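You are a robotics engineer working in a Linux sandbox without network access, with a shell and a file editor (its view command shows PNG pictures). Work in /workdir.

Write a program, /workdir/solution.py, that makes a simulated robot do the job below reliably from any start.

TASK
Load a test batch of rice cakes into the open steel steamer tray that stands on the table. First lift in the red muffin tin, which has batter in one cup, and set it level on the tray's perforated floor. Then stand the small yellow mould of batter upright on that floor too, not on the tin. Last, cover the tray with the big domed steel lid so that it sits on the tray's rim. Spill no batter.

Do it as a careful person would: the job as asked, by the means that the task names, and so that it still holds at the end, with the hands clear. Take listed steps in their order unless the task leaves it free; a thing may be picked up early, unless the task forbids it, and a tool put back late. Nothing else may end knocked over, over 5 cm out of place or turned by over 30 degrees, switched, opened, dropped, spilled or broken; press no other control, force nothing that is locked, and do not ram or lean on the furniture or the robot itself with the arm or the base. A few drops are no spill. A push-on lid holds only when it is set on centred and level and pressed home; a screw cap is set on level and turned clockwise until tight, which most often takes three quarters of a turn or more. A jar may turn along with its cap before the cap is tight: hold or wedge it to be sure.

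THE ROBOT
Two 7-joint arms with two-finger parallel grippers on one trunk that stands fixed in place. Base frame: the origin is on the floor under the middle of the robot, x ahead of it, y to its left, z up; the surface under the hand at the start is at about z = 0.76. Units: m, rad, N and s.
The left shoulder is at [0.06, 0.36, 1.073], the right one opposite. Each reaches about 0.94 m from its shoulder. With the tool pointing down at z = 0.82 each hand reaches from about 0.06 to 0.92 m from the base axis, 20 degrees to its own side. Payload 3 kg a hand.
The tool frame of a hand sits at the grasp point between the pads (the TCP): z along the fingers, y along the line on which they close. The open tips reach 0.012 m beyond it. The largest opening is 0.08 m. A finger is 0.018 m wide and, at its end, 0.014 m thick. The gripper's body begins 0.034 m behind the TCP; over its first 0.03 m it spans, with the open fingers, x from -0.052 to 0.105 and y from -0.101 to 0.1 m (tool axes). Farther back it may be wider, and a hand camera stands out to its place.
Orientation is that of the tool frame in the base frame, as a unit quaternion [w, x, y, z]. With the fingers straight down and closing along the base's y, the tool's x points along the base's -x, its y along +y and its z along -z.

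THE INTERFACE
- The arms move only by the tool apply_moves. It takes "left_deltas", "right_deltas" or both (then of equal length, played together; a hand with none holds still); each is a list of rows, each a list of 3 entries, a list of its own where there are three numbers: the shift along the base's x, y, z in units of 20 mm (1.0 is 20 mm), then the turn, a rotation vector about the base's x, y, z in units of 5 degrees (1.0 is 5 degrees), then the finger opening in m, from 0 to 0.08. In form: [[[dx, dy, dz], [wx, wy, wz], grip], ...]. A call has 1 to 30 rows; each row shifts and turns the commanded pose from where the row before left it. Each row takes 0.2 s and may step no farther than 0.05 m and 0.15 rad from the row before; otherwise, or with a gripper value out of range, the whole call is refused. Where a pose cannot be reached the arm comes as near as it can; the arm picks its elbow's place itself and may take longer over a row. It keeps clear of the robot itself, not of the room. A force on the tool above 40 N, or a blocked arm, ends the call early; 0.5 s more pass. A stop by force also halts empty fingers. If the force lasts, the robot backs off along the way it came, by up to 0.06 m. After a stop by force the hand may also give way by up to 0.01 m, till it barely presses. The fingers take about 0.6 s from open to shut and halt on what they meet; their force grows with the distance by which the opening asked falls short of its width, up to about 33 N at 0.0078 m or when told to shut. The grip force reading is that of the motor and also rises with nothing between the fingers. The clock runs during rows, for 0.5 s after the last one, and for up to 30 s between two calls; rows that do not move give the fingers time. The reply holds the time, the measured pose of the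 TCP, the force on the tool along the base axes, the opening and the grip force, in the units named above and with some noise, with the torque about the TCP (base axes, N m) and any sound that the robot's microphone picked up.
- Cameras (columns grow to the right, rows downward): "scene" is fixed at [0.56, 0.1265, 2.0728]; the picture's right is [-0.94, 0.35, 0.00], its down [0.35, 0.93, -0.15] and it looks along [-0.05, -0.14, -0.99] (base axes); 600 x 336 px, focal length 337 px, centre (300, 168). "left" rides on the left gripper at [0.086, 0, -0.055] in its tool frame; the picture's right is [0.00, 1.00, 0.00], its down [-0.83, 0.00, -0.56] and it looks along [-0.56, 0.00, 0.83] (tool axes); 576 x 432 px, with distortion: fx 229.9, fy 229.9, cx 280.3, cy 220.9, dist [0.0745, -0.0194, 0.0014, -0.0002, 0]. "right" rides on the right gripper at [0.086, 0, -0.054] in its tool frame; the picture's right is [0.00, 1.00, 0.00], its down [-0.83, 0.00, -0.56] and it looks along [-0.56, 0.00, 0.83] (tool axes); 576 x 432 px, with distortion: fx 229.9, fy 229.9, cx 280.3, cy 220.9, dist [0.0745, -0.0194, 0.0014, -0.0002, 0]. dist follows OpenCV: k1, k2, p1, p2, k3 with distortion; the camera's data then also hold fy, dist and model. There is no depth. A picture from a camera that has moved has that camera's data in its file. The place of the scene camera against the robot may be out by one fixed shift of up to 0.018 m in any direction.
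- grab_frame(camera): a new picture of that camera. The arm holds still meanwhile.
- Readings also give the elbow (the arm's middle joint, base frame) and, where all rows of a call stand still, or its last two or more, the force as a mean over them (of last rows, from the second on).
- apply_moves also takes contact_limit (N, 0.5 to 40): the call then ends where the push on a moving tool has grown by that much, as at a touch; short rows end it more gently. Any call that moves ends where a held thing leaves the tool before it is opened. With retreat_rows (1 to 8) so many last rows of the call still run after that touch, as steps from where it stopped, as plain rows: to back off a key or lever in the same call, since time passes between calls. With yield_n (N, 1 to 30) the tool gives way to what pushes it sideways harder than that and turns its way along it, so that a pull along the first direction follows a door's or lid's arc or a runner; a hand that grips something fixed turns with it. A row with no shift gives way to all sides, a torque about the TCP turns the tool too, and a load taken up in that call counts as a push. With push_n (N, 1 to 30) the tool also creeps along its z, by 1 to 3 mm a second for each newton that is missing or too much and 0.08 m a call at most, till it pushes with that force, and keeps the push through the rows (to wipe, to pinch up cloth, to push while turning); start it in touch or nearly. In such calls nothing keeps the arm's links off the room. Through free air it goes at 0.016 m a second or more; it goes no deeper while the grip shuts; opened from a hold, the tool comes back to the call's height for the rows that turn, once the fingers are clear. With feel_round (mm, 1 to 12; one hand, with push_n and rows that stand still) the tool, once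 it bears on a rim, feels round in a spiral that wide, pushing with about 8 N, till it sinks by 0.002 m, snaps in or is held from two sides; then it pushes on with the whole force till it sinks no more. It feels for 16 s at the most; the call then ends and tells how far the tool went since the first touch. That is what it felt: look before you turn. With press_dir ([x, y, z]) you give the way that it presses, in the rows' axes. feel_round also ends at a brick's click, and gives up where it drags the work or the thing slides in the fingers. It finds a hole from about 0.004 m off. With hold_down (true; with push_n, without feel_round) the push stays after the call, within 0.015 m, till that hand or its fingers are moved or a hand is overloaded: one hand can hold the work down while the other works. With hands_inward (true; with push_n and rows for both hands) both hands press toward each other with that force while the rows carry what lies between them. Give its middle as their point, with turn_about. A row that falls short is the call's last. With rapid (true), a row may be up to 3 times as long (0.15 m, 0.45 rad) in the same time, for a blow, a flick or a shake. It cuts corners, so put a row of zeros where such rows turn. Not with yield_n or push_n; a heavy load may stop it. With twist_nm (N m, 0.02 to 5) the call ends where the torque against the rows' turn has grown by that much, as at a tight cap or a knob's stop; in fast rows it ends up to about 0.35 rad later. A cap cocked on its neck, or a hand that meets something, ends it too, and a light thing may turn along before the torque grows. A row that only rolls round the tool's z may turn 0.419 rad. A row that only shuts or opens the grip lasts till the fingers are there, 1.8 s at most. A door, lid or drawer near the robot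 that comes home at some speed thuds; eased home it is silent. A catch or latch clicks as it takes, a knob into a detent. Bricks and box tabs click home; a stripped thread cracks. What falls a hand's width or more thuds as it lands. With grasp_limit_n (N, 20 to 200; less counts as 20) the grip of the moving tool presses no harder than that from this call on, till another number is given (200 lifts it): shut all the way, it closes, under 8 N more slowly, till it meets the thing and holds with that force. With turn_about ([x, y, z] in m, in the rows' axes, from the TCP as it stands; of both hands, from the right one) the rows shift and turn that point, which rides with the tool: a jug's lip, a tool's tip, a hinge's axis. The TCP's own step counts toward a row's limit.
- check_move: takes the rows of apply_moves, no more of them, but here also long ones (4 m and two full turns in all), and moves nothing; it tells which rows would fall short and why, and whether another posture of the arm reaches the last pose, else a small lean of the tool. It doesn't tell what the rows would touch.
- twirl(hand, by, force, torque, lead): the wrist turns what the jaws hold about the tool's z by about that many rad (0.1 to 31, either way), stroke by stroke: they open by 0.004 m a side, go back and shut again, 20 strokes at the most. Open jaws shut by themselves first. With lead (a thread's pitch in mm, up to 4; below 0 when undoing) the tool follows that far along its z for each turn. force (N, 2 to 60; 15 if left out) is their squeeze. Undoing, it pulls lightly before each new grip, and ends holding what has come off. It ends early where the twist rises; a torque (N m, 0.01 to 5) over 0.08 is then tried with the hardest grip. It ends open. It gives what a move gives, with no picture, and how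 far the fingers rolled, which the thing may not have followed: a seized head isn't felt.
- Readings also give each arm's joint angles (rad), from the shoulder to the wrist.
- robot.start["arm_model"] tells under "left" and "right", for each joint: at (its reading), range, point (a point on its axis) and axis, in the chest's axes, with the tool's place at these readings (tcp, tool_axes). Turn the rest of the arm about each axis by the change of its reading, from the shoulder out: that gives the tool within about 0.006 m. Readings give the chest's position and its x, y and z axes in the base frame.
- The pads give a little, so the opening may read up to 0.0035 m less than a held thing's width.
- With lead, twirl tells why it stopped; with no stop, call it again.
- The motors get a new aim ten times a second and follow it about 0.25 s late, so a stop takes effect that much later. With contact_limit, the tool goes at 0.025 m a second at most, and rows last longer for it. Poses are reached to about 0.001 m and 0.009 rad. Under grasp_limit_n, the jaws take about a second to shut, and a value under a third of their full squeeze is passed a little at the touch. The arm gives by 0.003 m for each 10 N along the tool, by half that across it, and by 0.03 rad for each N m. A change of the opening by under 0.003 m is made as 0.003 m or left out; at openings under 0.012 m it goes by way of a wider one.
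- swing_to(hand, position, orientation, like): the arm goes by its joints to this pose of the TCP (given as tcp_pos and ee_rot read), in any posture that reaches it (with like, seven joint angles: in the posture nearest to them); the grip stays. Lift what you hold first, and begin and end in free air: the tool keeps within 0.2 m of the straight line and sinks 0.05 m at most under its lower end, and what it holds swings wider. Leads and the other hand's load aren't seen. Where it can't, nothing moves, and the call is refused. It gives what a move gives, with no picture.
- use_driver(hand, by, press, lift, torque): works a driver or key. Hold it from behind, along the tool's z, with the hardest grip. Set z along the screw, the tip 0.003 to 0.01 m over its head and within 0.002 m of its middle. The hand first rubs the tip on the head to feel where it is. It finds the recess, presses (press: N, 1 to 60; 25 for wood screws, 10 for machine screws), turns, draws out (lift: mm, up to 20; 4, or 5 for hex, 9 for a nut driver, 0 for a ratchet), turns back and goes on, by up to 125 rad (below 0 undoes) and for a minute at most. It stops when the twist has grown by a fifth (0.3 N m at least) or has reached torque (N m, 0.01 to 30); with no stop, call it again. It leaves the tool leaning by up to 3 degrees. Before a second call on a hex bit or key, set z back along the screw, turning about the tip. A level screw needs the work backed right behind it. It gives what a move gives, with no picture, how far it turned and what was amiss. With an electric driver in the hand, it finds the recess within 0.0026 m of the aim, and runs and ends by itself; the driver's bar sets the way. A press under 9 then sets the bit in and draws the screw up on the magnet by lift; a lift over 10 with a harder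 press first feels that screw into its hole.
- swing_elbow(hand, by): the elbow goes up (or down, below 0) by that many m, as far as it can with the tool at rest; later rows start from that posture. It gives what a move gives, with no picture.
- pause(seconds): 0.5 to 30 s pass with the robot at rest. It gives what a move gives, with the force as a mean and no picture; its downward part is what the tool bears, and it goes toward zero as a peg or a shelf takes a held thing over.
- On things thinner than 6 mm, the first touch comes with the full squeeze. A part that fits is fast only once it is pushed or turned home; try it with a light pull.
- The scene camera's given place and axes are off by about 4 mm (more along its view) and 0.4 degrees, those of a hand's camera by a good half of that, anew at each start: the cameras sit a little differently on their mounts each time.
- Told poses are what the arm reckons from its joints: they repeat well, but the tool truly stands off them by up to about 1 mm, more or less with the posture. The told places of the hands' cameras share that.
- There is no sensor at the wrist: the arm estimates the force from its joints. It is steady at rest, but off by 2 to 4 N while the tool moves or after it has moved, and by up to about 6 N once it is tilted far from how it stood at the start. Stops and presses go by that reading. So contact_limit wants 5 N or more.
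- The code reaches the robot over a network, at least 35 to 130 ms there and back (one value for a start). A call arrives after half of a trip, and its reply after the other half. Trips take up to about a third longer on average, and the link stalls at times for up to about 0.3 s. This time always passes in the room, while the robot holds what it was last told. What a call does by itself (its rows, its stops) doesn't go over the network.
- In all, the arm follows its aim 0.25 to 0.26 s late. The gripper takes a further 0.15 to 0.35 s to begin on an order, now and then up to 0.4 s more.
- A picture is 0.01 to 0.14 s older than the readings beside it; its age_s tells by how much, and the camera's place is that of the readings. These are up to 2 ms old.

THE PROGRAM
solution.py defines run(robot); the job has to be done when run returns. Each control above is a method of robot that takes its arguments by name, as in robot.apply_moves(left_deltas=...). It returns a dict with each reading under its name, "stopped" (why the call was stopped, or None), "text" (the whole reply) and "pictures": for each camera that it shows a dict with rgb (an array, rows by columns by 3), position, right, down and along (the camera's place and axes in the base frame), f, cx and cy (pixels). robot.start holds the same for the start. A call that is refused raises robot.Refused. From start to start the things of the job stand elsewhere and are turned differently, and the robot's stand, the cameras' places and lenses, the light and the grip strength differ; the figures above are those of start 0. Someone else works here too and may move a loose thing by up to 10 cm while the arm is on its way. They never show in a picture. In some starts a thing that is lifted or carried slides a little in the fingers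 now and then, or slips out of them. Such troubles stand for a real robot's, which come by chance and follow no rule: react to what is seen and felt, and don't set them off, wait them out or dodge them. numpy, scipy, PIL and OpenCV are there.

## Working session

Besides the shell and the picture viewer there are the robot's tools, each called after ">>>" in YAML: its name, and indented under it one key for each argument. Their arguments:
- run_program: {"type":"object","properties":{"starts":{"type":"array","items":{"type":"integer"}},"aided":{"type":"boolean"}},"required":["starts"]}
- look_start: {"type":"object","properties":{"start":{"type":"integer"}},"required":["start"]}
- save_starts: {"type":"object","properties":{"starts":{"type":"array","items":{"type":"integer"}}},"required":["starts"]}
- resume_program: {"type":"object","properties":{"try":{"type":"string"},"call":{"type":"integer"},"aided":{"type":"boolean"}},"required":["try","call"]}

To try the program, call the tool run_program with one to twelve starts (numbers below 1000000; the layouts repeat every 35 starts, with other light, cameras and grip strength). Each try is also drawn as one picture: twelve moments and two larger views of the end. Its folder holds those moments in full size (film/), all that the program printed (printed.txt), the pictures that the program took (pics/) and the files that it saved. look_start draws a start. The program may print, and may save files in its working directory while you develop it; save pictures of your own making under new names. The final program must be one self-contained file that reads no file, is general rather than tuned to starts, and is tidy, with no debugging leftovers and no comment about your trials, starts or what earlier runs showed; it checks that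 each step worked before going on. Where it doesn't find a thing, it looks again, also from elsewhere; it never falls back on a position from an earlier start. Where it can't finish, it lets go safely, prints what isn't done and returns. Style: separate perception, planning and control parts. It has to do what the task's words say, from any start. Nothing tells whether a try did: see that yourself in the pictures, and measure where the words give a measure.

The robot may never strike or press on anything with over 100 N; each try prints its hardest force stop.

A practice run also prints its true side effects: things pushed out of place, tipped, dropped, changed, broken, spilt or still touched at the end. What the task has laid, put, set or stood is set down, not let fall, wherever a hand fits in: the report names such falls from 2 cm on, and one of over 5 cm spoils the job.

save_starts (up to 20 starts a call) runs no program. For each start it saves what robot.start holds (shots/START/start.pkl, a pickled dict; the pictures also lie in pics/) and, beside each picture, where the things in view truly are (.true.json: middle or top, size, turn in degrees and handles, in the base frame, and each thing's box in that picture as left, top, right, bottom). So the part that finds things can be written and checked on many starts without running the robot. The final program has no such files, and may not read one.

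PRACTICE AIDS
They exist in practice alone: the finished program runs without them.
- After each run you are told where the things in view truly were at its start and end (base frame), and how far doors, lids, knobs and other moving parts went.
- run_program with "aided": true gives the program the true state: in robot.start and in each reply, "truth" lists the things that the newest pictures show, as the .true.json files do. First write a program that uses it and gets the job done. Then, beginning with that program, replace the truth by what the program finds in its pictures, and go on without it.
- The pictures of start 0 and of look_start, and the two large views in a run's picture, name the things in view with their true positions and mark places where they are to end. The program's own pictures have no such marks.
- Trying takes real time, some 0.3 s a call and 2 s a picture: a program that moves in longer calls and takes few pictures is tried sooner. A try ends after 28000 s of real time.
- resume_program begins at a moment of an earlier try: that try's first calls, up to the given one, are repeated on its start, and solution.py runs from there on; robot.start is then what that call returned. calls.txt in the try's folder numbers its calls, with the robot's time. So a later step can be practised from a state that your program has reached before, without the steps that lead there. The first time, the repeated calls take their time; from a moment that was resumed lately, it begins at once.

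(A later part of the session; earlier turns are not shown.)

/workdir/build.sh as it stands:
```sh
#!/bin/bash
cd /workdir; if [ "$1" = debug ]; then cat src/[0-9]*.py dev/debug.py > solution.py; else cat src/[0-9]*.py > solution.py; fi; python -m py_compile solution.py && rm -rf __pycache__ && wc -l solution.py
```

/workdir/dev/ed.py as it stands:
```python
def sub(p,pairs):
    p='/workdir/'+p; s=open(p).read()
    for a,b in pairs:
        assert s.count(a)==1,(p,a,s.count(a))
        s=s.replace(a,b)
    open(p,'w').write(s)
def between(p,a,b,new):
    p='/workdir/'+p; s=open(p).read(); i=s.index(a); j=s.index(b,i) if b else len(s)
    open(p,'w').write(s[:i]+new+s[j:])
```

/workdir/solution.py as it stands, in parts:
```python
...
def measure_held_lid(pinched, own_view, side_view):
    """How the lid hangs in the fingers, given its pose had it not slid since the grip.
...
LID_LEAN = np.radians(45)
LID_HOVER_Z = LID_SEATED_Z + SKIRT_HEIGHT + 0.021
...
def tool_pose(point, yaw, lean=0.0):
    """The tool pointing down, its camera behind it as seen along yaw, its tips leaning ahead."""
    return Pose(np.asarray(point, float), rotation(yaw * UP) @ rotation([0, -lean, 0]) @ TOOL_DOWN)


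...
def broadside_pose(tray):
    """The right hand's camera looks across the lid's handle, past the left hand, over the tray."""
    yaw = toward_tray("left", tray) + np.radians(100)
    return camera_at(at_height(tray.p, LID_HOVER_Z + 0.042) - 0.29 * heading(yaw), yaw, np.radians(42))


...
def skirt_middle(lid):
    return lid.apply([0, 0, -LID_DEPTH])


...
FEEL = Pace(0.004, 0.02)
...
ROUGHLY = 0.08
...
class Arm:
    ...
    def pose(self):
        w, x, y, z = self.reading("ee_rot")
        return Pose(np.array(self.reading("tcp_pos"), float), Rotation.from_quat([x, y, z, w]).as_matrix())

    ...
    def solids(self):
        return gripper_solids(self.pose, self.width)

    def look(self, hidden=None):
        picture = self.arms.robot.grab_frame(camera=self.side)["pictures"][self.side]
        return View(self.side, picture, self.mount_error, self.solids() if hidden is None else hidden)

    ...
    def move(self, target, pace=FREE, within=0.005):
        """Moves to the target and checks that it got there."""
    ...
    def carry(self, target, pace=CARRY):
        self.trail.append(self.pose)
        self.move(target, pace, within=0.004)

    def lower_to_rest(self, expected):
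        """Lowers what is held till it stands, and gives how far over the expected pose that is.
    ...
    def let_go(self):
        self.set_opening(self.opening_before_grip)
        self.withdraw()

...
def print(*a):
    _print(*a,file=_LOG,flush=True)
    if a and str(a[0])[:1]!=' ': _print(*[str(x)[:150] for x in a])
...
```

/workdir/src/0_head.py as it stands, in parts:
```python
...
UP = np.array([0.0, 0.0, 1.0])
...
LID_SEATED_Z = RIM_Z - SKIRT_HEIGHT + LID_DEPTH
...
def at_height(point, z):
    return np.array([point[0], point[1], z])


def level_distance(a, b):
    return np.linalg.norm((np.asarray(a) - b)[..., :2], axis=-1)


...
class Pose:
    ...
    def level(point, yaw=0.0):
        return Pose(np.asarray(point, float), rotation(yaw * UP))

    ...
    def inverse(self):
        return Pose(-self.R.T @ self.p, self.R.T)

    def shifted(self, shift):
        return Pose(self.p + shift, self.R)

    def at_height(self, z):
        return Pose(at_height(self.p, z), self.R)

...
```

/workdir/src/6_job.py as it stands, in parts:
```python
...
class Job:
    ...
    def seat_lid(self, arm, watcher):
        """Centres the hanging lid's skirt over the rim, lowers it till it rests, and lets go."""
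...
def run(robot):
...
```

>>> run_program:
  starts: [3,4,7,8,10,11,19,23,24,27,28,31]
  aided: true

```text
start 3: the program ran to its end; ended at 164 s after 96 calls; force stops 0; side effects: none; picture: runs/019_start3/film.png
truly, at the start (base frame, m): spare muffin tin middle [0.36, -0.28, 0.776], turned 0.0 degrees; upper steamer tray top [0.72, -0.1, 0.763], turned -70.0 degrees; puto mould middle [0.321, -0.06, 0.775], turned 157.0 degrees; steamer lid middle [0.47, 0.3, 0.874], turned -90.0 degrees; rim of the upper steamer tray top [0.72, -0.1, 0.866], turned -78.0 degrees
truly, at the end (base frame, m): steamer lid middle [0.723, -0.101, 0.984], turned -35.0 degrees; anthurium leaf middle [0.912, -0.453, 1.012], turned to 0.1 degrees (shut -25.0, open 35.0); anthurium flower middle [0.976, -0.507, 1.108], turned to 0.0 degrees (shut -25.0, open 35.0); part-topped muffin tin middle [0.64, -0.552, 0.776], turned 127.0 degrees
truly, parts that move: anthurium leaf turns from -25 (shut) to 35 (open) degrees: 0.1 at the start, 0.1 to 0.1 on the way, 0.1 at the end; anthurium leaf turns from -25 (shut) to 35 (open) degrees: 0 at the start, 0 to 0 on the way, 0 at the end; anthurium leaf turns from -25 (shut) to 35 (open) degrees: 0 at the start, 0 to 0 on the way, 0 at the end; anthurium flower turns from -25 (shut) to 35 (open) degrees: -0 at the start, -0 to -0 on the way, -0 at the end; anthurium leaf turns from -25 (shut) to 35 (open) degrees: 0.1 at the start, 0.1 to 0.1 on the way, 0.1 at the end; anthurium leaf turns from -25 (shut) to 35 (open) degrees: 0.1 at the start, 0.1 to 0.1 on the way, 0.1 at the end; anthurium flower turns from -25 (shut) to 35 (open) degrees: 0 at the start, 0 to 0 on the way, 0 at the end; anthurium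 leaf turns from -25 (shut) to 35 (open) degrees: 0.1 at the start, 0.1 to 0.1 on the way, 0.1 at the end
Done: the tin and the mould stand in the tray, and the lid sits on its rim.

start 4: the program ran to its end; ended at 169 s after 96 calls; force stops 0; side effects: none; picture: runs/019_start4/film.png
truly, at the start (base frame, m): spare muffin tin middle [0.36, -0.28, 0.776], turned 0.0 degrees; upper steamer tray top [0.72, -0.1, 0.763], turned -70.0 degrees; puto mould middle [0.31, -0.009, 0.775], turned 143.0 degrees; steamer lid middle [0.47, 0.3, 0.874], turned -90.0 degrees; rim of the upper steamer tray top [0.72, -0.1, 0.866], turned -78.0 degrees
truly, at the end (base frame, m): steamer lid middle [0.721, -0.099, 0.984], turned -35.0 degrees; anthurium leaf middle [0.912, -0.454, 1.012], turned to 0.1 degrees (shut -25.0, open 35.0); anthurium flower middle [0.976, -0.507, 1.108], turned to 0.0 degrees (shut -25.0, open 35.0); part-topped muffin tin middle [0.64, -0.552, 0.776], turned 127.0 degrees
truly, parts that move: anthurium leaf turns from -25 (shut) to 35 (open) degrees: 0.1 at the start, 0.1 to 0.1 on the way, 0.1 at the end; anthurium leaf turns from -25 (shut) to 35 (open) degrees: 0 at the start, 0 to 0 on the way, 0 at the end; anthurium leaf turns from -25 (shut) to 35 (open) degrees: 0 at the start, 0 to 0 on the way, 0 at the end; anthurium flower turns from -25 (shut) to 35 (open) degrees: -0 at the start, -0 to -0 on the way, -0 at the end; anthurium leaf turns from -25 (shut) to 35 (open) degrees: 0.1 at the start, 0.1 to 0.1 on the way, 0.1 at the end; anthurium leaf turns from -25 (shut) to 35 (open) degrees: 0.1 at the start, 0.1 to 0.1 on the way, 0.1 at the end; anthurium flower turns from -25 (shut) to 35 (open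) degrees: 0 at the start, 0 to 0 on the way, 0 at the end; anthurium leaf turns from -25 (shut) to 35 (open) degrees: 0.1 at the start, 0.1 to 0.1 on the way, 0.1 at the end
Done: the tin and the mould stand in the tray, and the lid sits on its rim.

start 7: the program ran to its end; ended at 171 s after 100 calls; force stops 0; side effects: none; picture: runs/019_start7/film.png
truly, at the start (base frame, m): spare muffin tin middle [0.41, -0.23, 0.776], turned 0.0 degrees; upper steamer tray top [0.77, -0.05, 0.763], turned -70.0 degrees; puto mould middle [0.316, 0.007, 0.775], turned -15.0 degrees; steamer lid middle [0.52, 0.35, 0.874], turned -90.0 degrees; rim of the upper steamer tray top [0.77, -0.05, 0.866], turned -78.0 degrees; upper steamer tray middle [0.77, -0.05, 0.85], turned -70.0 degrees; anthurium leaf middle [0.962, -0.404, 1.012], turned to 0.1 degrees (shut -25.0, open 35.0); part-topped muffin tin middle [0.69, -0.502, 0.776], turned 127.0 degrees
truly, at the end (base frame, m): steamer lid middle [0.773, -0.056, 0.984], turned -30.0 degrees; anthurium leaf middle [0.962, -0.404, 1.012], turned to 0.1 degrees (shut -25.0, open 35.0); anthurium flower middle [1.026, -0.457, 1.108], turned to 0.0 degrees (shut -25.0, open 35.0); anthurium flower middle [1.085, -0.328, 1.143], turned to -0.0 degrees (shut -25.0, open 35.0); part-topped muffin tin middle [0.69, -0.502, 0.776], turned 127.0 degrees; anthurium leaf middle [0.99, -0.473, 0.93], turned to 0.1 degrees (shut -25.0, open 35.0)
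truly, parts that move: anthurium leaf turns from -25 (shut) to 35 (open) degrees: 0.1 at the start, 0 to 0.1 on the way, 0 at the end; anthurium leaf turns from -25 (shut) to 35 (open) degrees: 0.1 at the start, 0.1 to 0.1 on the way, 0.1 at the end; anthurium leaf turns from -25 (shut) to 35 (open) degrees: 0 at the start, 0 to 0 on the way, 0 at the end; anthurium leaf turns from -25 (shut) to 35 (open) degrees: 0 at the start, 0 to 0 on the way, 0 at the end; anthurium flower turns from -25 (shut) to 35 (open) degrees: -0 at the start, -0 to -0 on the way, -0 at the end; anthurium leaf turns from -25 (shut) to 35 (open) degrees: 0.1 at the start, 0.1 to 0.1 on the way, 0.1 at the end; anthurium leaf turns from -25 (shut) to 35 (open) degrees: 0.1 at the start, 0.1 to 0.1 on the way, 0.1 at the end; anthurium flower turns from -25 (shut) to 35 (open) degrees: 0 at the start, 0 to 0 on the way, 0 at the end
Done: the tin and the mould stand in the tray, and the lid sits on its rim.

start 8: the program ran to its end; ended at 168 s after 96 calls; force stops 0; side effects: none; picture: runs/019_start8/film.png
truly, at the start (base frame, m): spare muffin tin middle [0.36, -0.28, 0.776], turned 0.0 degrees; upper steamer tray top [0.72, -0.1, 0.763], turned -70.0 degrees; puto mould middle [0.319, -0.051, 0.775], turned -148.0 degrees; steamer lid middle [0.47, 0.3, 0.874], turned -90.0 degrees; rim of the upper steamer tray top [0.72, -0.1, 0.866], turned -78.0 degrees; upper steamer tray middle [0.72, -0.1, 0.85], turned -70.0 degrees; anthurium leaf middle [0.912, -0.453, 1.012], turned to 0.1 degrees (shut -25.0, open 35.0)
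truly, at the end (base frame, m): steamer lid middle [0.719, -0.101, 0.984], turned -35.0 degrees; anthurium leaf middle [0.912, -0.453, 1.012], turned to 0.1 degrees (shut -25.0, open 35.0); anthurium flower middle [0.976, -0.507, 1.108], turned to 0.0 degrees (shut -25.0, open 35.0); part-topped muffin tin middle [0.64, -0.552, 0.776], turned 127.0 degrees
truly, parts that move: anthurium leaf turns from -25 (shut) to 35 (open) degrees: 0.1 at the start, 0 to 0.1 on the way, 0.1 at the end; anthurium leaf turns from -25 (shut) to 35 (open) degrees: 0.1 at the start, 0.1 to 0.1 on the way, 0.1 at the end; anthurium leaf turns from -25 (shut) to 35 (open) degrees: 0 at the start, 0 to 0 on the way, 0 at the end; anthurium leaf turns from -25 (shut) to 35 (open) degrees: 0 at the start, 0 to 0 on the way, 0 at the end; anthurium flower turns from -25 (shut) to 35 (open) degrees: -0 at the start, -0 to -0 on the way, -0 at the end; anthurium leaf turns from -25 (shut) to 35 (open) degrees: 0.1 at the start, 0.1 to 0.1 on the way, 0.1 at the end; anthurium leaf turns from -25 (shut) to 35 (open) degrees: 0.1 at the start, 0.1 to 0.1 on the way, 0.1 at the end; anthurium flower turns from -25 (shut) to 35 (open) degrees: 0 at the start, 0 to 0 on the way, 0 at the end
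Done: the tin and the mould stand in the tray, and the lid sits on its rim.

start 10: the program ran to its end; ended at 178 s after 96 calls; force stops 0; side effects: none; picture: runs/019_start10/film.png
truly, at the start (base frame, m): spare muffin tin middle [0.36, -0.28, 0.776], turned 0.0 degrees; upper steamer tray top [0.72, -0.1, 0.763], turned -70.0 degrees; puto mould middle [0.317, -0.009, 0.775], turned 6.0 degrees; steamer lid middle [0.47, 0.3, 0.874], turned -90.0 degrees; rim of the upper steamer tray top [0.72, -0.1, 0.866], turned -78.0 degrees; anthurium leaf middle [0.912, -0.453, 1.012], turned to 0.1 degrees (shut -25.0, open 35.0)
truly, at the end (base frame, m): steamer lid middle [0.72, -0.099, 0.984], turned -35.0 degrees; anthurium leaf middle [0.912, -0.453, 1.012], turned to 0.1 degrees (shut -25.0, open 35.0); anthurium flower middle [0.976, -0.507, 1.108], turned to 0.0 degrees (shut -25.0, open 35.0); part-topped muffin tin middle [0.64, -0.552, 0.776], turned 127.0 degrees
truly, parts that move: anthurium leaf turns from -25 (shut) to 35 (open) degrees: 0.1 at the start, 0 to 0.1 on the way, 0.1 at the end; anthurium leaf turns from -25 (shut) to 35 (open) degrees: 0 at the start, 0 to 0 on the way, 0 at the end; anthurium leaf turns from -25 (shut) to 35 (open) degrees: 0.1 at the start, 0.1 to 0.1 on the way, 0.1 at the end; anthurium leaf turns from -25 (shut) to 35 (open) degrees: 0 at the start, 0 to 0 on the way, 0 at the end; anthurium flower turns from -25 (shut) to 35 (open) degrees: -0 at the start, -0 to -0 on the way, -0 at the end; anthurium leaf turns from -25 (shut) to 35 (open) degrees: 0.1 at the start, 0.1 to 0.1 on the way, 0.1 at the end; anthurium leaf turns from -25 (shut) to 35 (open) degrees: 0.1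 at the start, 0.1 to 0.1 on the way, 0.1 at the end; anthurium flower turns from -25 (shut) to 35 (open) degrees: 0 at the start, 0 to 0 on the way, 0 at the end
Done: the tin and the mould stand in the tray, and the lid sits on its rim.

start 11: the program ran to its end; ended at 167 s after 99 calls; force stops 0; side effects: none; picture: runs/019_start11/film.png
truly, at the start (base frame, m): spare muffin tin middle [0.36, -0.28, 0.776], turned 0.0 degrees; upper steamer tray top [0.72, -0.1, 0.763], turned -70.0 degrees; puto mould middle [0.319, -0.077, 0.775], turned -110.0 degrees; steamer lid middle [0.47, 0.3, 0.874], turned -90.0 degrees; rim of the upper steamer tray top [0.72, -0.1, 0.866], turned -78.0 degrees; upper steamer tray middle [0.72, -0.1, 0.85], turned -70.0 degrees; part-topped muffin tin middle [0.64, -0.552, 0.776], turned 127.0 degrees; anthurium leaf middle [0.912, -0.453, 1.012], turned to 0.1 degrees (shut -25.0, open 35.0)
truly, at the end (base frame, m): steamer lid middle [0.718, -0.096, 0.984], turned -34.0 degrees; anthurium leaf middle [0.912, -0.453, 1.012], turned to 0.1 degrees (shut -25.0, open 35.0); anthurium flower middle [0.976, -0.507, 1.108], turned to 0.0 degrees (shut -25.0, open 35.0); part-topped muffin tin middle [0.64, -0.552, 0.776], turned 127.0 degrees; anthurium flower middle [1.035, -0.378, 1.143], turned to -0.0 degrees (shut -25.0, open 35.0)
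truly, parts that move: anthurium leaf turns from -25 (shut) to 35 (open) degrees: 0.1 at the start, 0 to 0.1 on the way, 0.1 at the end; anthurium leaf turns from -25 (shut) to 35 (open) degrees: 0.1 at the start, 0.1 to 0.1 on the way, 0.1 at the end; anthurium leaf turns from -25 (shut) to 35 (open) degrees: 0 at the start, 0 to 0 on the way, 0 at the end; anthurium leaf turns from -25 (shut) to 35 (open) degrees: 0 at the start, 0 to 0 on the way, 0 at the end; anthurium flower turns from -25 (shut) to 35 (open) degrees: -0 at the start, -0 to -0 on the way, -0 at the end; anthurium leaf turns from -25 (shut) to 35 (open) degrees: 0.1 at the start, 0.1 to 0.1 on the way, 0.1 at the end; anthurium leaf turns from -25 (shut) to 35 (open) degrees: 0.1 at the start, 0.1 to 0.1 on the way, 0.1 at the end; anthurium flower turns from -25 (shut) to 35 (open) degrees: 0 at the start, 0 to 0 on the way, 0 at the end
Done: the tin and the mould stand in the tray, and the lid sits on its rim.

start 19: the program ran to its end; ended at 168 s after 96 calls; force stops 0; side effects: none; picture: runs/019_start19/film.png
truly, at the start (base frame, m): spare muffin tin middle [0.41, -0.23, 0.776], turned 0.0 degrees; upper steamer tray top [0.77, -0.05, 0.763], turned -70.0 degrees; puto mould middle [0.38, 0.007, 0.775], turned 61.0 degrees; steamer lid middle [0.52, 0.35, 0.874], turned -90.0 degrees; rim of the upper steamer tray top [0.77, -0.05, 0.866], turned -78.0 degrees
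truly, at the end (base frame, m): steamer lid middle [0.768, -0.05, 0.984], turned -30.0 degrees; anthurium leaf middle [0.962, -0.404, 1.012], turned to 0.1 degrees (shut -25.0, open 35.0); anthurium flower middle [1.026, -0.457, 1.108], turned to 0.0 degrees (shut -25.0, open 35.0); anthurium flower middle [1.085, -0.328, 1.143], turned to -0.0 degrees (shut -25.0, open 35.0); part-topped muffin tin middle [0.69, -0.502, 0.776], turned 127.0 degrees; anthurium leaf middle [0.99, -0.473, 0.93], turned to 0.1 degrees (shut -25.0, open 35.0)
truly, parts that move: anthurium leaf turns from -25 (shut) to 35 (open) degrees: 0.1 at the start, 0.1 to 0.1 on the way, 0.1 at the end; anthurium leaf turns from -25 (shut) to 35 (open) degrees: 0 at the start, 0 to 0 on the way, 0 at the end; anthurium leaf turns from -25 (shut) to 35 (open) degrees: 0 at the start, 0 to 0 on the way, 0 at the end; anthurium flower turns from -25 (shut) to 35 (open) degrees: -0 at the start, -0 to -0 on the way, -0 at the end; anthurium leaf turns from -25 (shut) to 35 (open) degrees: 0.1 at the start, 0.1 to 0.1 on the way, 0.1 at the end; anthurium leaf turns from -25 (shut) to 35 (open) degrees: 0.1 at the start, 0.1 to 0.1 on the way, 0.1 at the end; anthurium flower turns from -25 (shut) to 35 (open) degrees: 0 at the start, 0 to 0 on the way, 0 at the end; anthurium leaf turns from -25 (shut) to 35 (open) degrees: 0.1 at the start, 0.1 to 0.1 on the way, 0.1 at the end
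Done: the tin and the mould stand in the tray, and the lid sits on its rim.

start 23: the program ran to its end; ended at 231 s after 144 calls; force stops 0; side effects: none; picture: runs/019_start23/film.png
truly, at the start (base frame, m): spare muffin tin middle [0.41, -0.23, 0.776], turned 0.0 degrees; upper steamer tray top [0.77, -0.05, 0.763], turned -70.0 degrees; puto mould middle [0.302, -0.014, 0.775], turned -82.0 degrees; steamer lid middle [0.52, 0.35, 0.874], turned -90.0 degrees; rim of the upper steamer tray top [0.77, -0.05, 0.866], turned -78.0 degrees; anthurium leaf middle [0.962, -0.404, 1.012], turned to 0.1 degrees (shut -25.0, open 35.0); anthurium flower middle [1.026, -0.457, 1.108], turned to 0.0 degrees (shut -25.0, open 35.0); part-topped muffin tin middle [0.69, -0.502, 0.776], turned 127.0 degrees
truly, at the end (base frame, m): steamer lid middle [0.767, -0.048, 0.984], turned -30.0 degrees; anthurium leaf middle [0.962, -0.404, 1.012], turned to 0.1 degrees (shut -25.0, open 35.0); anthurium flower middle [1.026, -0.457, 1.108], turned to 0.0 degrees (shut -25.0, open 35.0); part-topped muffin tin middle [0.69, -0.502, 0.776], turned 127.0 degrees; anthurium flower middle [1.085, -0.328, 1.143], turned to -0.0 degrees (shut -25.0, open 35.0); anthurium leaf middle [0.99, -0.473, 0.93], turned to 0.1 degrees (shut -25.0, open 35.0)
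truly, parts that move: anthurium leaf turns from -25 (shut) to 35 (open) degrees: 0.1 at the start, 0 to 0.1 on the way, 0.1 at the end; anthurium flower turns from -25 (shut) to 35 (open) degrees: 0 at the start, 0 to 0 on the way, -0 at the end; anthurium leaf turns from -25 (shut) to 35 (open) degrees: 0.1 at the start, 0.1 to 0.1 on the way, 0.1 at the end; anthurium leaf turns from -25 (shut) to 35 (open) degrees: 0 at the start, 0 to 0 on the way, 0 at the end; anthurium leaf turns from -25 (shut) to 35 (open) degrees: 0 at the start, 0 to 0 on the way, 0 at the end; anthurium flower turns from -25 (shut) to 35 (open) degrees: -0 at the start, -0 to -0 on the way, -0 at the end; anthurium leaf turns from -25 (shut) to 35 (open) degrees: 0.1 at the start, 0.1 to 0.1 on the way, 0.1 at the end; anthurium leaf turns from -25 (shut) to 35 (open) degrees: 0.1 at the start, 0.1 to 0.1 on the way, 0.1 at the end
While setting the tin on the tray's floor: it slipped out of the fingers.
While setting the tin on the tray's floor: it slipped out of the fingers.
Done: the tin and the mould stand in the tray, and the lid sits on its rim.

start 24: the program ran to its end; ended at 163 s after 97 calls; force stops 0; side effects: none; picture: runs/019_start24/film.png
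truly, at the start (base frame, m): spare muffin tin middle [0.46, -0.28, 0.776], turned 0.0 degrees; upper steamer tray top [0.82, -0.1, 0.763], turned -70.0 degrees; puto mould middle [0.419, -0.032, 0.775], turned -135.0 degrees; steamer lid middle [0.57, 0.3, 0.874], turned -90.0 degrees; rim of the upper steamer tray top [0.82, -0.1, 0.866], turned -78.0 degrees
truly, at the end (base frame, m): steamer lid middle [0.818, -0.1, 0.984], turned -31.0 degrees; anthurium leaf middle [1.012, -0.453, 1.012], turned to 0.1 degrees (shut -25.0, open 35.0); anthurium flower middle [1.076, -0.507, 1.108], turned to 0.0 degrees (shut -25.0, open 35.0); part-topped muffin tin middle [0.74, -0.552, 0.776], turned 127.0 degrees
truly, parts that move: anthurium leaf turns from -25 (shut) to 35 (open) degrees: 0.1 at the start, 0.1 to 0.1 on the way, 0.1 at the end; anthurium leaf turns from -25 (shut) to 35 (open) degrees: 0 at the start, 0 to 0 on the way, 0 at the end; anthurium leaf turns from -25 (shut) to 35 (open) degrees: 0 at the start, 0 to 0 on the way, 0 at the end; anthurium flower turns from -25 (shut) to 35 (open) degrees: -0 at the start, -0 to -0 on the way, -0 at the end; anthurium leaf turns from -25 (shut) to 35 (open) degrees: 0.1 at the start, 0.1 to 0.1 on the way, 0.1 at the end; anthurium leaf turns from -25 (shut) to 35 (open) degrees: 0.1 at the start, 0.1 to 0.1 on the way, 0.1 at the end; anthurium flower turns from -25 (shut) to 35 (open) degrees: 0 at the start, 0 to 0 on the way, 0 at the end; anthurium flower turns from -25 (shut) to 35 (open) degrees: 0 at the start, 0 to 0 on the way, 0 at the end
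Done: the tin and the mould stand in the tray, and the lid sits on its rim.

start 27: the program ran to its end; ended at 319 s after 187 calls; force stops 0; side effects: none; picture: runs/019_start27/film.png
truly, at the start (base frame, m): spare muffin tin middle [0.36, -0.38, 0.776], turned 0.0 degrees; upper steamer tray top [0.72, -0.2, 0.763], turned -70.0 degrees; puto mould middle [0.32, -0.196, 0.775], turned -93.0 degrees; steamer lid middle [0.47, 0.2, 0.874], turned -90.0 degrees; rim of the upper steamer tray top [0.72, -0.2, 0.866], turned -78.0 degrees
truly, at the end (base frame, m): steamer lid middle [0.722, -0.207, 0.984], turned -41.0 degrees; anthurium leaf middle [0.912, -0.553, 1.012], turned to 0.1 degrees (shut -25.0, open 35.0)
truly, parts that move: anthurium leaf turns from -25 (shut) to 35 (open) degrees: 0.1 at the start, 0.1 to 0.1 on the way, 0.1 at the end; anthurium leaf turns from -25 (shut) to 35 (open) degrees: 0 at the start, 0 to 0 on the way, 0 at the end; anthurium leaf turns from -25 (shut) to 35 (open) degrees: 0.1 at the start, 0.1 to 0.1 on the way, 0.1 at the end; anthurium leaf turns from -25 (shut) to 35 (open) degrees: 0.1 at the start, 0.1 to 0.1 on the way, 0.1 at the end; anthurium leaf turns from -25 (shut) to 35 (open) degrees: 0.1 at the start, 0.1 to 0.1 on the way, 0.1 at the end; anthurium leaf turns from -25 (shut) to 35 (open) degrees: 0 at the start, 0 to 0 on the way, 0 at the end; anthurium flower turns from -25 (shut) to 35 (open) degrees: -0 at the start, -0 to -0 on the way, 0 at the end; anthurium's soil slides from 0 (shut) to 1 (open) mm: -0 at the start, -0 to -0 on the way, -0 at the end
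While setting the tin on the tray's floor: it slipped out of the fingers.
While setting the tin on the tray's floor: it slipped out of the fingers.
While setting the tin on the tray's floor: it slipped out of the fingers.
While covering the tray with the lid: it slipped out of the fingers.
Done: the tin and the mould stand in the tray, and the lid sits on its rim.

start 28: the program ran to its end; ended at 176 s after 101 calls; force stops 0; side effects: none; picture: runs/019_start28/film.png
truly, at the start (base frame, m): spare muffin tin middle [0.41, -0.23, 0.776], turned 0.0 degrees; upper steamer tray top [0.77, -0.05, 0.763], turned -70.0 degrees; puto mould middle [0.341, 0.019, 0.775], turned -92.0 degrees; steamer lid middle [0.52, 0.35, 0.874], turned -90.0 degrees; rim of the upper steamer tray top [0.77, -0.05, 0.866], turned -78.0 degrees; anthurium leaf middle [0.962, -0.404, 1.012], turned to 0.1 degrees (shut -25.0, open 35.0); upper steamer tray middle [0.77, -0.05, 0.85], turned -70.0 degrees; part-topped muffin tin middle [0.69, -0.502, 0.776], turned 127.0 degrees; anthurium flower middle [1.026, -0.457, 1.108], turned to 0.0 degrees (shut -25.0, open 35.0)
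truly, at the end (base frame, m): steamer lid middle [0.771, -0.048, 0.984], turned -30.0 degrees; anthurium leaf middle [0.962, -0.404, 1.012], turned to 0.1 degrees (shut -25.0, open 35.0); anthurium flower middle [1.026, -0.457, 1.108], turned to 0.0 degrees (shut -25.0, open 35.0); anthurium flower middle [1.085, -0.328, 1.143], turned to -0.0 degrees (shut -25.0, open 35.0); part-topped muffin tin middle [0.69, -0.502, 0.776], turned 127.0 degrees; anthurium leaf middle [0.99, -0.473, 0.93], turned to 0.1 degrees (shut -25.0, open 35.0)
truly, parts that move: anthurium leaf turns from -25 (shut) to 35 (open) degrees: 0.1 at the start, 0 to 0.1 on the way, 0 at the end; anthurium flower turns from -25 (shut) to 35 (open) degrees: 0 at the start, 0 to 0 on the way, -0 at the end; anthurium leaf turns from -25 (shut) to 35 (open) degrees: 0.1 at the start, 0.1 to 0.1 on the way, 0.1 at the end; anthurium leaf turns from -25 (shut) to 35 (open) degrees: 0 at the start, 0 to 0 on the way, 0 at the end; anthurium leaf turns from -25 (shut) to 35 (open) degrees: 0 at the start, 0 to 0 on the way, 0 at the end; anthurium flower turns from -25 (shut) to 35 (open) degrees: -0 at the start, -0 to -0 on the way, -0 at the end; anthurium leaf turns from -25 (shut) to 35 (open) degrees: 0.1 at the start, 0.1 to 0.1 on the way, 0.1 at the end; anthurium leaf turns from -25 (shut) to 35 (open) degrees: 0.1 at the start, 0.1 to 0.1 on the way, 0.1 at the end
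Done: the tin and the mould stand in the tray, and the lid sits on its rim.

start 31: the program ran to its end; ended at 171 s after 96 calls; force stops 0; side effects: none; picture: runs/019_start31/film.png
truly, at the start (base frame, m): spare muffin tin middle [0.36, -0.28, 0.776], turned 0.0 degrees; upper steamer tray top [0.72, -0.1, 0.763], turned -70.0 degrees; puto mould middle [0.255, -0.071, 0.775], turned -43.0 degrees; steamer lid middle [0.47, 0.3, 0.874], turned -90.0 degrees; rim of the upper steamer tray top [0.72, -0.1, 0.866], turned -78.0 degrees
truly, at the end (base frame, m): steamer lid middle [0.721, -0.102, 0.984], turned -34.0 degrees; anthurium leaf middle [0.912, -0.453, 1.012], turned to 0.1 degrees (shut -25.0, open 35.0); anthurium flower middle [0.976, -0.507, 1.108], turned to 0.0 degrees (shut -25.0, open 35.0); part-topped muffin tin middle [0.64, -0.552, 0.776], turned 127.0 degrees
truly, parts that move: anthurium leaf turns from -25 (shut) to 35 (open) degrees: 0 at the start, 0 to 0.1 on the way, 0.1 at the end; anthurium leaf turns from -25 (shut) to 35 (open) degrees: 0 at the start, 0 to 0 on the way, 0 at the end; anthurium leaf turns from -25 (shut) to 35 (open) degrees: 0.1 at the start, 0.1 to 0.1 on the way, 0.1 at the end; anthurium leaf turns from -25 (shut) to 35 (open) degrees: 0 at the start, 0 to 0 on the way, 0 at the end; anthurium flower turns from -25 (shut) to 35 (open) degrees: -0 at the start, -0 to -0 on the way, -0 at the end; anthurium leaf turns from -25 (shut) to 35 (open) degrees: 0.1 at the start, 0.1 to 0.1 on the way, 0.1 at the end; anthurium leaf turns from -25 (shut) to 35 (open) degrees: 0.1 at the start, 0.1 to 0.1 on the way, 0.1 at the end; anthurium flower turns from -25 (shut)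 to 35 (open) degrees: 0 at the start, 0 to 0 on the way, 0 at the end
Done: the tin and the mould stand in the tray, and the lid sits on its rim.
```

```bash
cd /workdir && python dev/rep.py 019 && cp solution.py dev/sol_019.py && grep -h "TRUTH n tin\|TRUTH mould" runs/019_start*/log.txt | wc -l; for r in runs/019*; do python - $r <<'EOF'
import sys,re
# things moved while no hand was near/holding
L=open(sys.argv[1]+'/log.txt').read().split('\n'); first={}
for i,l in enumerate(L):
    m=re.match(r'\s+TRUTH (.{5}) \((\[.*?\])',l)
    if m:
        p=eval(m[2]); k=m[1]
        if k in first and abs(p[2]-first[k][2])<0.001 and max(abs(p[0]-first[k][0]),abs(p[1]-first[k][1]))>0.004: print(sys.argv[1],i,k,first[k],p); first[k]=p
        first.setdefault(k,p)
EOF
done
```

```text
019_start10 t=177.7 tinw=[0.0304] cal=[0.8, -0.0, -0.0] rimNone lid:0.63 trayMoved=[0.0, 0.0] | n tin [12, -32] z0.779 t0 | mould [-36, 101] z0.778 t0 | r lid [0, 1] z0.984 t0
019_start11 t=167.0 tinw=[0.0308] cal=[0.9, -0.2, -0.0]  trayMoved=[0.0, 0.0] | n tin [13, -32] z0.779 t0 | mould [-36, 102] z0.778 t0 | r lid [-2, 4] z0.984 t0
019_start19 t=168.3 tinw=[0.0308, 0.03] cal=[0.4, 0.5, -0.0]  trayMoved=[0.0, 0.0] | n tin [12, -31] z0.779 t0 | mould [-50, 97] z0.778 t0 | r lid [-2, 0] z0.984 t0
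019_start23 t=231.2 tinw=[0.0304, 0.0265, 0.0242] cal=[0.1, -1.1, -0.0]  trayMoved=[0.0, 0.0] | n tin [12, -32] z0.779 t0 | mould [-51, 98] z0.778 t0 | r lid [-3, 2] z0.984 t0
      45.9 r STOP at [0.4094, -0.2301, 0.842] w0.0 held thing left the tool; the commanded pose is now the
      45.9 While setting the tin on the tray's floor: it slipped out of the fingers.
      80.1 r STOP at [0.4092, -0.2313, 0.8587] w0.0 held thing left the tool; the commanded pose is now the
      80.1 While setting the tin on the tray's floor: it slipped out of the fingers.
019_start24 t=162.9 tinw=[0.03, 0.0274, 0.0251] cal=[0.5, -0.6, -0.0] rimNone trayMoved=[0.0, 0.0] | n tin [-14, -41] z0.779 t0 | mould [-67, 87] z0.778 t0 | r lid [-2, 0] z0.984 t0
019_start27 t=319.0 tinw=[0.031, 0.0293] cal=[0.4, -0.9, -0.0] lid:0.8 trayMoved=[0.0, 0.0] | n tin [12, -31] z0.779 t0 | mould [-36, 102] z0.778 t0 | r lid [2, -7] z0.984 t0
      52.6 r STOP at [0.3603, -0.3792, 0.8506] w0.0 held thing left the tool; the commanded pose is now the
      52.6 While setting the tin on the tray's floor: it slipped out of the fingers.
      89.7 r STOP at [0.3598, -0.3784, 0.8868] w0.0 held thing left the tool; the commanded pose is now the
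      89.7 While setting the tin on the tray's floor: it slipped out of the fingers.
      123.3 r STOP at [0.3603, -0.3768, 0.8199] w0.0 held thing left the tool; the commanded pose is now the
      123.3 While setting the tin on the tray's floor: it slipped out of the fingers.
      240.5 l STOP at [0.4695, 0.2012, 1.0069] w0.0 eld thing left the tool; the commanded pose is now the 
      240.5 While covering the tray with the lid: it slipped out of the fingers.
019_start28 t=176.1 tinw=[0.0304] cal=[0.2, -0.4, -0.0]  trayMoved=[0.0, 0.0] | n tin [12, -32] z0.779 t0 | mould [-50, 97] z0.778 t0 | r lid [1, 2] z0.984 t0
019_start3 t=164.2 tinw=[0.0312, 0.0302] cal=[0.5, 0.5, -0.0] lid:0.7 trayMoved=[0.0, 0.0] | n tin [12, -29] z0.779 t0 | mould [-36, 105] z0.778 t0 | r lid [3, -1] z0.984 t0
019_start31 t=171.0 tinw=[0.0308] cal=[1.1, 0.4, -0.0] lid:0.8 trayMoved=[0.0, 0.0] | n tin [13, -32] z0.779 t0 | mould [-35, 100] z0.778 t0 | r lid [1, -2] z0.984 t0
019_start4 t=168.5 tinw=[0.0304] cal=[0.7, 0.3, -0.0] lid:0.87 trayMoved=[0.0, 0.0] | n tin [12, -31] z0.779 t0 | mould [-36, 102] z0.778 t0 | r lid [1, 1] z0.984 t0
019_start7 t=171.4 tinw=[0.0294, 0.0254] cal=[0.0, -0.1, -0.0]  trayMoved=[0.0, 0.0] | n tin [12, -31] z0.779 t0 | mould [-50, 97] z0.778 t0 | r lid [3, -6] z0.984 t0
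019_start8 t=168.0 tinw=[0.0307] cal=[1.9, -1.3, -0.0] lid:0.87 trayMoved=[0.0, 0.0] | n tin [13, -32] z0.779 t0 | mould [-35, 100] z0.778 t0 | r lid [-1, -1] z0.984 t0
166
```

```bash
cd /workdir && for s in 7 27 10 11; do echo == $s; awk '/seat_lid/{f=1} f' runs/019_start$s/log.txt | grep -v "OTHER\|PIC" | sed 's/ q \[.*\]//' | cut -c1-165 | head -15; done; for s in 3 31 4 8 27; do grep -B3 "FIT r lid 1 sup 0.[5678]" runs/019_start$s/log.txt | grep "PIC\|FIT" | cut -c1-170; done
```

```text
== 7
      TRUTH r lid ([0.769, -0.047, 1.012], 2, [[0.77, -0.049, 1.116]]) -30.0
      FIT r lid 1 sup 0.97 [0.7693, -0.0492, 1.1162] yaw -29.8 tilt 1.27 up [1.05, -0.72] ERR [-0.7, -0.2, 0.2] skirtERR [-2.6, -1.7]
      FIT r lid 1 sup 0.97 [0.7693, -0.0492, 1.1162] yaw -29.8 tilt 1.60 up [0.61, -1.48] ERR [-0.7, -0.2, 0.2] skirtERR [-1.0, 1.3]
      TRUTH r lid ([0.771, -0.053, 1.012], 2, [[0.772, -0.056, 1.117]]) -30.0
   153.3 l 2 [0.7713, -0.055, 1.1235] w 0.0135 F [1.8, -0.5, -8.2] 
      FIT r lid 1 sup 0.97 [0.7717, -0.0552, 1.1166] yaw -29.8 tilt 1.17 up [1.01, -0.59] ERR [-0.3, 0.8, -0.4] skirtERR [-2.1, -3.2]
      FIT r lid 1 sup 0.97 [0.7717, -0.0552, 1.1166] yaw -29.8 tilt 1.71 up [0.4, -1.66] ERR [-0.3, 0.8, -0.4] skirtERR [0.3, 0.8]
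      TRUTH r lid ([0.771, -0.054, 1.012], 2, [[0.772, -0.057, 1.116]]) -30.0
   155.0 l 1 [0.7716, -0.0561, 1.1228] w 0.0135 F [2.1, -0.2, -8.7] 
      TRUTH r lid ([0.772, -0.056, 0.984], 0, [[0.772, -0.056, 1.088]]) -30.0
   157.7 l 11 [0.7715, -0.0552, 1.0948] w 0.0135 F [2.2, 0.4, -4.6] stopped in row 10 (left hand): the force on the tool changed by as much as was asked; the 
      TRUTH r lid ([0.773, -0.056, 0.984], 0, [[0.773, -0.056, 1.088]]) -30.0
   159.3 l 1 [0.7717, -0.0568, 1.0948] w 0.0602 F [2.6, 0.1, -1.2] 
   160.7 l 4 [0.722, -0.0277, 1.1504] w 0.0602 F [0.7, -0.9, -1.2] 
   162.0 l 3 [0.7744, 0.0694, 1.1588] w 0.0602 F [2.6, -0.7, -1.0] 
== 27
      TRUTH r lid ([0.719, -0.198, 1.012], 2, [[0.721, -0.201, 1.116]]) -41.0
      TRUTH r lid ([0.72, -0.198, 1.012], 2, [[0.721, -0.201, 1.116]]) -41.0
      FIT r lid 1 sup 0.97 [0.7208, -0.201, 1.1155] yaw -40.7 tilt 0.99 up [0.86, -0.5] ERR [-0.2, 0.0, -0.5] skirtERR [-1.4, -4.4]
      FIT r lid 1 sup 0.80 [0.7208, -0.201, 1.1155] yaw -40.7 tilt 1.31 up [0.16, -1.3] ERR [-0.2, 0.0, -0.5] skirtERR [1.3, -1.3]
      TRUTH r lid ([0.72, -0.203, 1.011], 2, [[0.721, -0.206, 1.116]]) -41.0
   300.5 l 2 [0.7217, -0.2056, 1.1225] w 0.0133 F [0.8, 2.3, -5.5] 
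      FIT r lid 1 sup 0.97 [0.7215, -0.2055, 1.1152] yaw -40.6 tilt 1.36 up [1.17, -0.71] ERR [0.5, 0.5, -0.8] skirtERR [-1.9, -3.0]
      FIT r lid 1 sup 0.90 [0.7215, -0.2055, 1.1152] yaw -40.6 tilt 1.62 up [0.43, -1.56] ERR [0.5, 0.5, -0.8] skirtERR [0.9, 0.2]
      TRUTH r lid ([0.72, -0.205, 1.012], 2, [[0.721, -0.207, 1.116]]) -41.0
   301.9 l 1 [0.7217, -0.2072, 1.1228] w 0.0133 F [0.5, 2.4, -5.5] 
      TRUTH r lid ([0.722, -0.207, 0.984], 0, [[0.722, -0.207, 1.088]]) -41.0
   304.4 l 10 [0.7224, -0.2066, 1.0948] w 0.0133 F [1.2, 2.4, -0.8] stopped in row 10 (left hand): the force on the tool changed by as much as was asked; the 
   306.0 l 1 [0.7225, -0.2067, 1.0951] w 0.0595 F [1.1, 2.1, 2.7] 
   307.8 l 5 [0.6794, -0.1693, 1.1512] w 0.0595 F [2.7, 1.6, 1.5] 
   309.7 l 3 [0.7473, -0.086, 1.158] w 0.0595 F [1.2, 3.0, 1.1] 
== 10
      FIT r lid 1 sup 0.97 [0.7221, -0.1002, 1.1229] yaw -34.9 tilt 0.24 up [-0.12, 0.2] ERR [0.1, -0.2, -0.1] skirtERR [-1.5, -0.9]
      FIT r lid 1 sup 0.63 [0.7221, -0.1002, 1.1229] yaw -34.9 tilt 0.31 up [-0.05, 0.3] ERR [0.1, -0.2, -0.1] skirtERR [-1.8, -1.3]
      TRUTH r lid ([0.721, -0.099, 1.019], 0, [[0.72, -0.099, 1.123]]) -35.0
   157.7 l 1 [0.7194, -0.0982, 1.1234] w 0.0133 F [-0.9, 0.5, -5.9] 
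      TRUTH r lid ([0.72, -0.099, 0.984], 0, [[0.72, -0.099, 1.088]]) -35.0
   160.8 l 12 [0.7198, -0.0987, 1.0883] w 0.0133 F [-0.9, 2.1, -5.6] stopped in row 12 (left hand): the force on the tool changed by as much as was asked; the 
   162.2 l 1 [0.7198, -0.0982, 1.0883] w 0.0598 F [-1.8, 0.8, 0.7] 
   163.8 l 5 [0.6721, -0.0659, 1.1442] w 0.0598 F [-1.0, 0.8, -1.2] 
   165.8 l 3 [0.7332, 0.0248, 1.1583] w 0.0598 F [-1.4, 0.5, -0.2] 
   168.5 l 6 [0.608, -0.1521, 1.1582] w 0.0598 F [-1.9, 0.5, -0.3] 
   169.5 r 1 [0.6411, -0.2728, 1.1827] w 0.0798 F [-0.3, -2.2, 2.4] 
      FIT r lid 3 sup 0.98 [0.7202, -0.0982, 1.0879] yaw -34.8 tilt 0.10 up [0.08, 0.05] ERR [0.2, 0.8, -0.1] skirtERR [-0.1, 0.6]
   174.9 l 10 [0.6618, 0.2283, 1.1957] w 0.0598 F [-1.5, 0.2, 1.0] 
   177.7 r 7 [0.5875, -0.4052, 1.1957] w 0.0798 F [-0.8, -1.2, 1.4] 
Done: the tin and the mould stand in the tray, and the lid sits on its rim.
== 11
      FIT r lid 1 sup 1.00 [0.7209, -0.0971, 1.1218] yaw -34.4 tilt 0.44 up [-0.41, 0.16] ERR [-0.1, -0.1, -1.2] skirtERR [1.5, -2.8]
      FIT r lid 1 sup 0.93 [0.7209, -0.0971, 1.1218] yaw -34.4 tilt 0.59 up [-0.58, -0.09] ERR [-0.1, -0.1, -1.2] skirtERR [2.1, -1.9]
      TRUTH r lid ([0.719, -0.095, 1.018], 1, [[0.719, -0.096, 1.122]]) -34.0
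   150.6 l 1 [0.7193, -0.0963, 1.1225] w 0.0135 F [-2.7, -2.8, -4.4] 
      TRUTH r lid ([0.718, -0.096, 0.984], 0, [[0.718, -0.096, 1.088]]) -34.0
   153.6 l 12 [0.7188, -0.0964, 1.0883] w 0.0135 F [-2.4, -3.3, -2.1] stopped in row 12 (left hand): the force on the tool changed by as much as was asked; the 
   155.2 l 1 [0.7189, -0.0963, 1.0881] w 0.0602 F [-3.5, -3.4, 0.6] 
   156.7 l 5 [0.6723, -0.0647, 1.1451] w 0.0602 F [-1.5, -2.2, -1.2] 
   158.0 l 3 [0.732, 0.0293, 1.1577] w 0.0602 F [-5.3, -2.4, 1.0] 
   159.9 l 6 [0.6084, -0.153, 1.1576] w 0.0602 F [-4.6, -1.2, -0.2] 
   160.7 r 1 [0.6419, -0.2686, 1.1825] w 0.08 F [-2.4, 0.3, 2.7] 
      FIT r lid 3 sup 1.00 [0.7193, -0.0959, 1.0874] yaw -34.4 tilt 0.22 up [0.18, 0.13] ERR [1.3, 0.1, -0.6] skirtERR [0.6, -0.3]
   164.9 l 10 [0.6604, 0.2324, 1.1959] w 0.0602 F [-1.3, 0.4, 0.1] 
   167.0 r 7 [0.5896, -0.4034, 1.1957] w 0.08 F [-0.8, 0.7, 1.9] 
Done: the tin and the mould stand in the tray, and the lid sits on its rim.
   PIC 27 left cover.seat_lid
   PIC 28 right cover.seat_lid
      FIT r lid 1 sup 0.99 [0.7208, -0.0996, 1.1227] yaw -34.8 tilt 0.65 up [0.5, -0.42] ERR [-0.2, 0.4, 0.7] skirtERR [-0.0, -0.1]
      FIT r lid 1 sup 0.70 [0.7208, -0.0996, 1.1227] yaw -34.8 tilt 0.65 up [0.58, -0.3] ERR [-0.2, 0.4, 0.7] skirtERR [-0.3, -0.6]
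   PIC 28 right cover.seat_lid
      FIT r lid 1 sup 0.99 [0.7209, -0.0992, 1.1234] yaw -34.5 tilt 0.16 up [0.12, -0.11] ERR [-1.1, -0.2, -0.6] skirtERR [0.5, 0.2]
      FIT r lid 1 sup 0.80 [0.7209, -0.0992, 1.1234] yaw -34.5 tilt 0.40 up [-0.08, -0.39] ERR [-1.1, -0.2, -0.6] skirtERR [1.3, 1.3]
   PIC 28 right cover.seat_lid
      FIT r lid 1 sup 0.99 [0.7183, -0.1006, 1.1233] yaw -35.0 tilt 0.38 up [-0.08, 0.37] ERR [-0.7, 0.4, -0.7] skirtERR [-0.4, -1.0]
      FIT r lid 1 sup 0.87 [0.7183, -0.1006, 1.1233] yaw -35.0 tilt 0.36 up [-0.1, 0.34] ERR [-0.7, 0.4, -0.7] skirtERR [-0.3, -0.9]
   PIC 28 right cover.seat_lid
      FIT r lid 1 sup 0.97 [0.7207, -0.0999, 1.1193] yaw -35.2 tilt 0.67 up [-0.3, 0.6] ERR [0.7, 1.1, -1.7] skirtERR [1.8, -1.2]
      FIT r lid 1 sup 0.87 [0.7207, -0.0999, 1.1193] yaw -35.2 tilt 0.59 up [-0.49, 0.32] ERR [0.7, 1.1, -1.7] skirtERR [2.6, -0.1]
   PIC 45 right cover.seat_lid
      FIT r lid 1 sup 0.97 [0.7208, -0.201, 1.1155] yaw -40.7 tilt 0.99 up [0.86, -0.5] ERR [-0.2, 0.0, -0.5] skirtERR [-1.4, -4.4]
      FIT r lid 1 sup 0.80 [0.7208, -0.201, 1.1155] yaw -40.7 tilt 1.31 up [0.16, -1.3] ERR [-0.2, 0.0, -0.5] skirtERR [1.3, -1.3]
```

```bash
cd /workdir/dev && python - <<'EOF'
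from ed import *
between('src/6_job.py','    def seat_lid(self','def run(robot)','''    def seat_lid(self, arm, watcher):
        """Levels and centres the hanging lid over the rim, lowers it till it rests, and lets go."""
        arm.carry(arm.pose.at_height(LID_HOVER_Z))
        watcher.move(broadside_pose(self.tray), within=ROUGHLY)
        for _ in range(3):
            pinched = arm.pose @ tool_pose(np.zeros(3), 0.0, LID_LEAN).inverse()
            lid = measure_held_lid(pinched, arm.look(hidden=()), watcher.look(watcher.solids() + arm.solids()[:2]))
            goal = Pose.level(at_height(self.tray.p + self.lid_aim, lid.p[2]), lid.yaw)
            arm.move(goal @ lid.inverse() @ arm.pose, FEEL)
            if level_distance([lid.p, skirt_middle(lid)], goal.p).max() < 0.003:
                break
        self.places["lid"] = goal.at_height(LID_SEATED_Z)
        arm.lower_to_rest(arm.pose.shifted((LID_SEATED_Z - goal.p[2]) * UP))
        arm.let_go()


''')
between('src/0_head.py','"""Load the steamer','from contextlib','''"""Load the steamer tray: muffin tin in, mould in, lid on.

The hand cameras find each thing by its shape and colour. One hand works while
the other watches the tray. Every step ends with a look at its result; after a
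setback the hands are emptied and the step starts again from a fresh look.

The file has five parts: geometry and the shapes of the things, perception,
planning, control of the arms, and the job that ties them together.
Lengths are in metres and angles in radians, all in the base frame.
"""
''')
EOF
cd .. && ./build.sh && python -m pyflakes solution.py 2>&1 | head; python - <<'EOF'
import re,ast
s=open('/workdir/solution.py').read()
names=set(re.findall(r'^([A-Z_]+)\b.*=',s,re.M))|set(re.findall(r'def (\w+)',s))|set(re.findall(r'class (\w+)',s))
print([n for n in names if len(re.findall(r'\b'+n+r'\b',s))<2], max(map(len,s.split('\n'))))
EOF
./build.sh debug
```

```text
1397 solution.py
python3.13: No module named pyflakes
['__matmul__', '__getitem__', '__iter__'] 120
1463 solution.py
```

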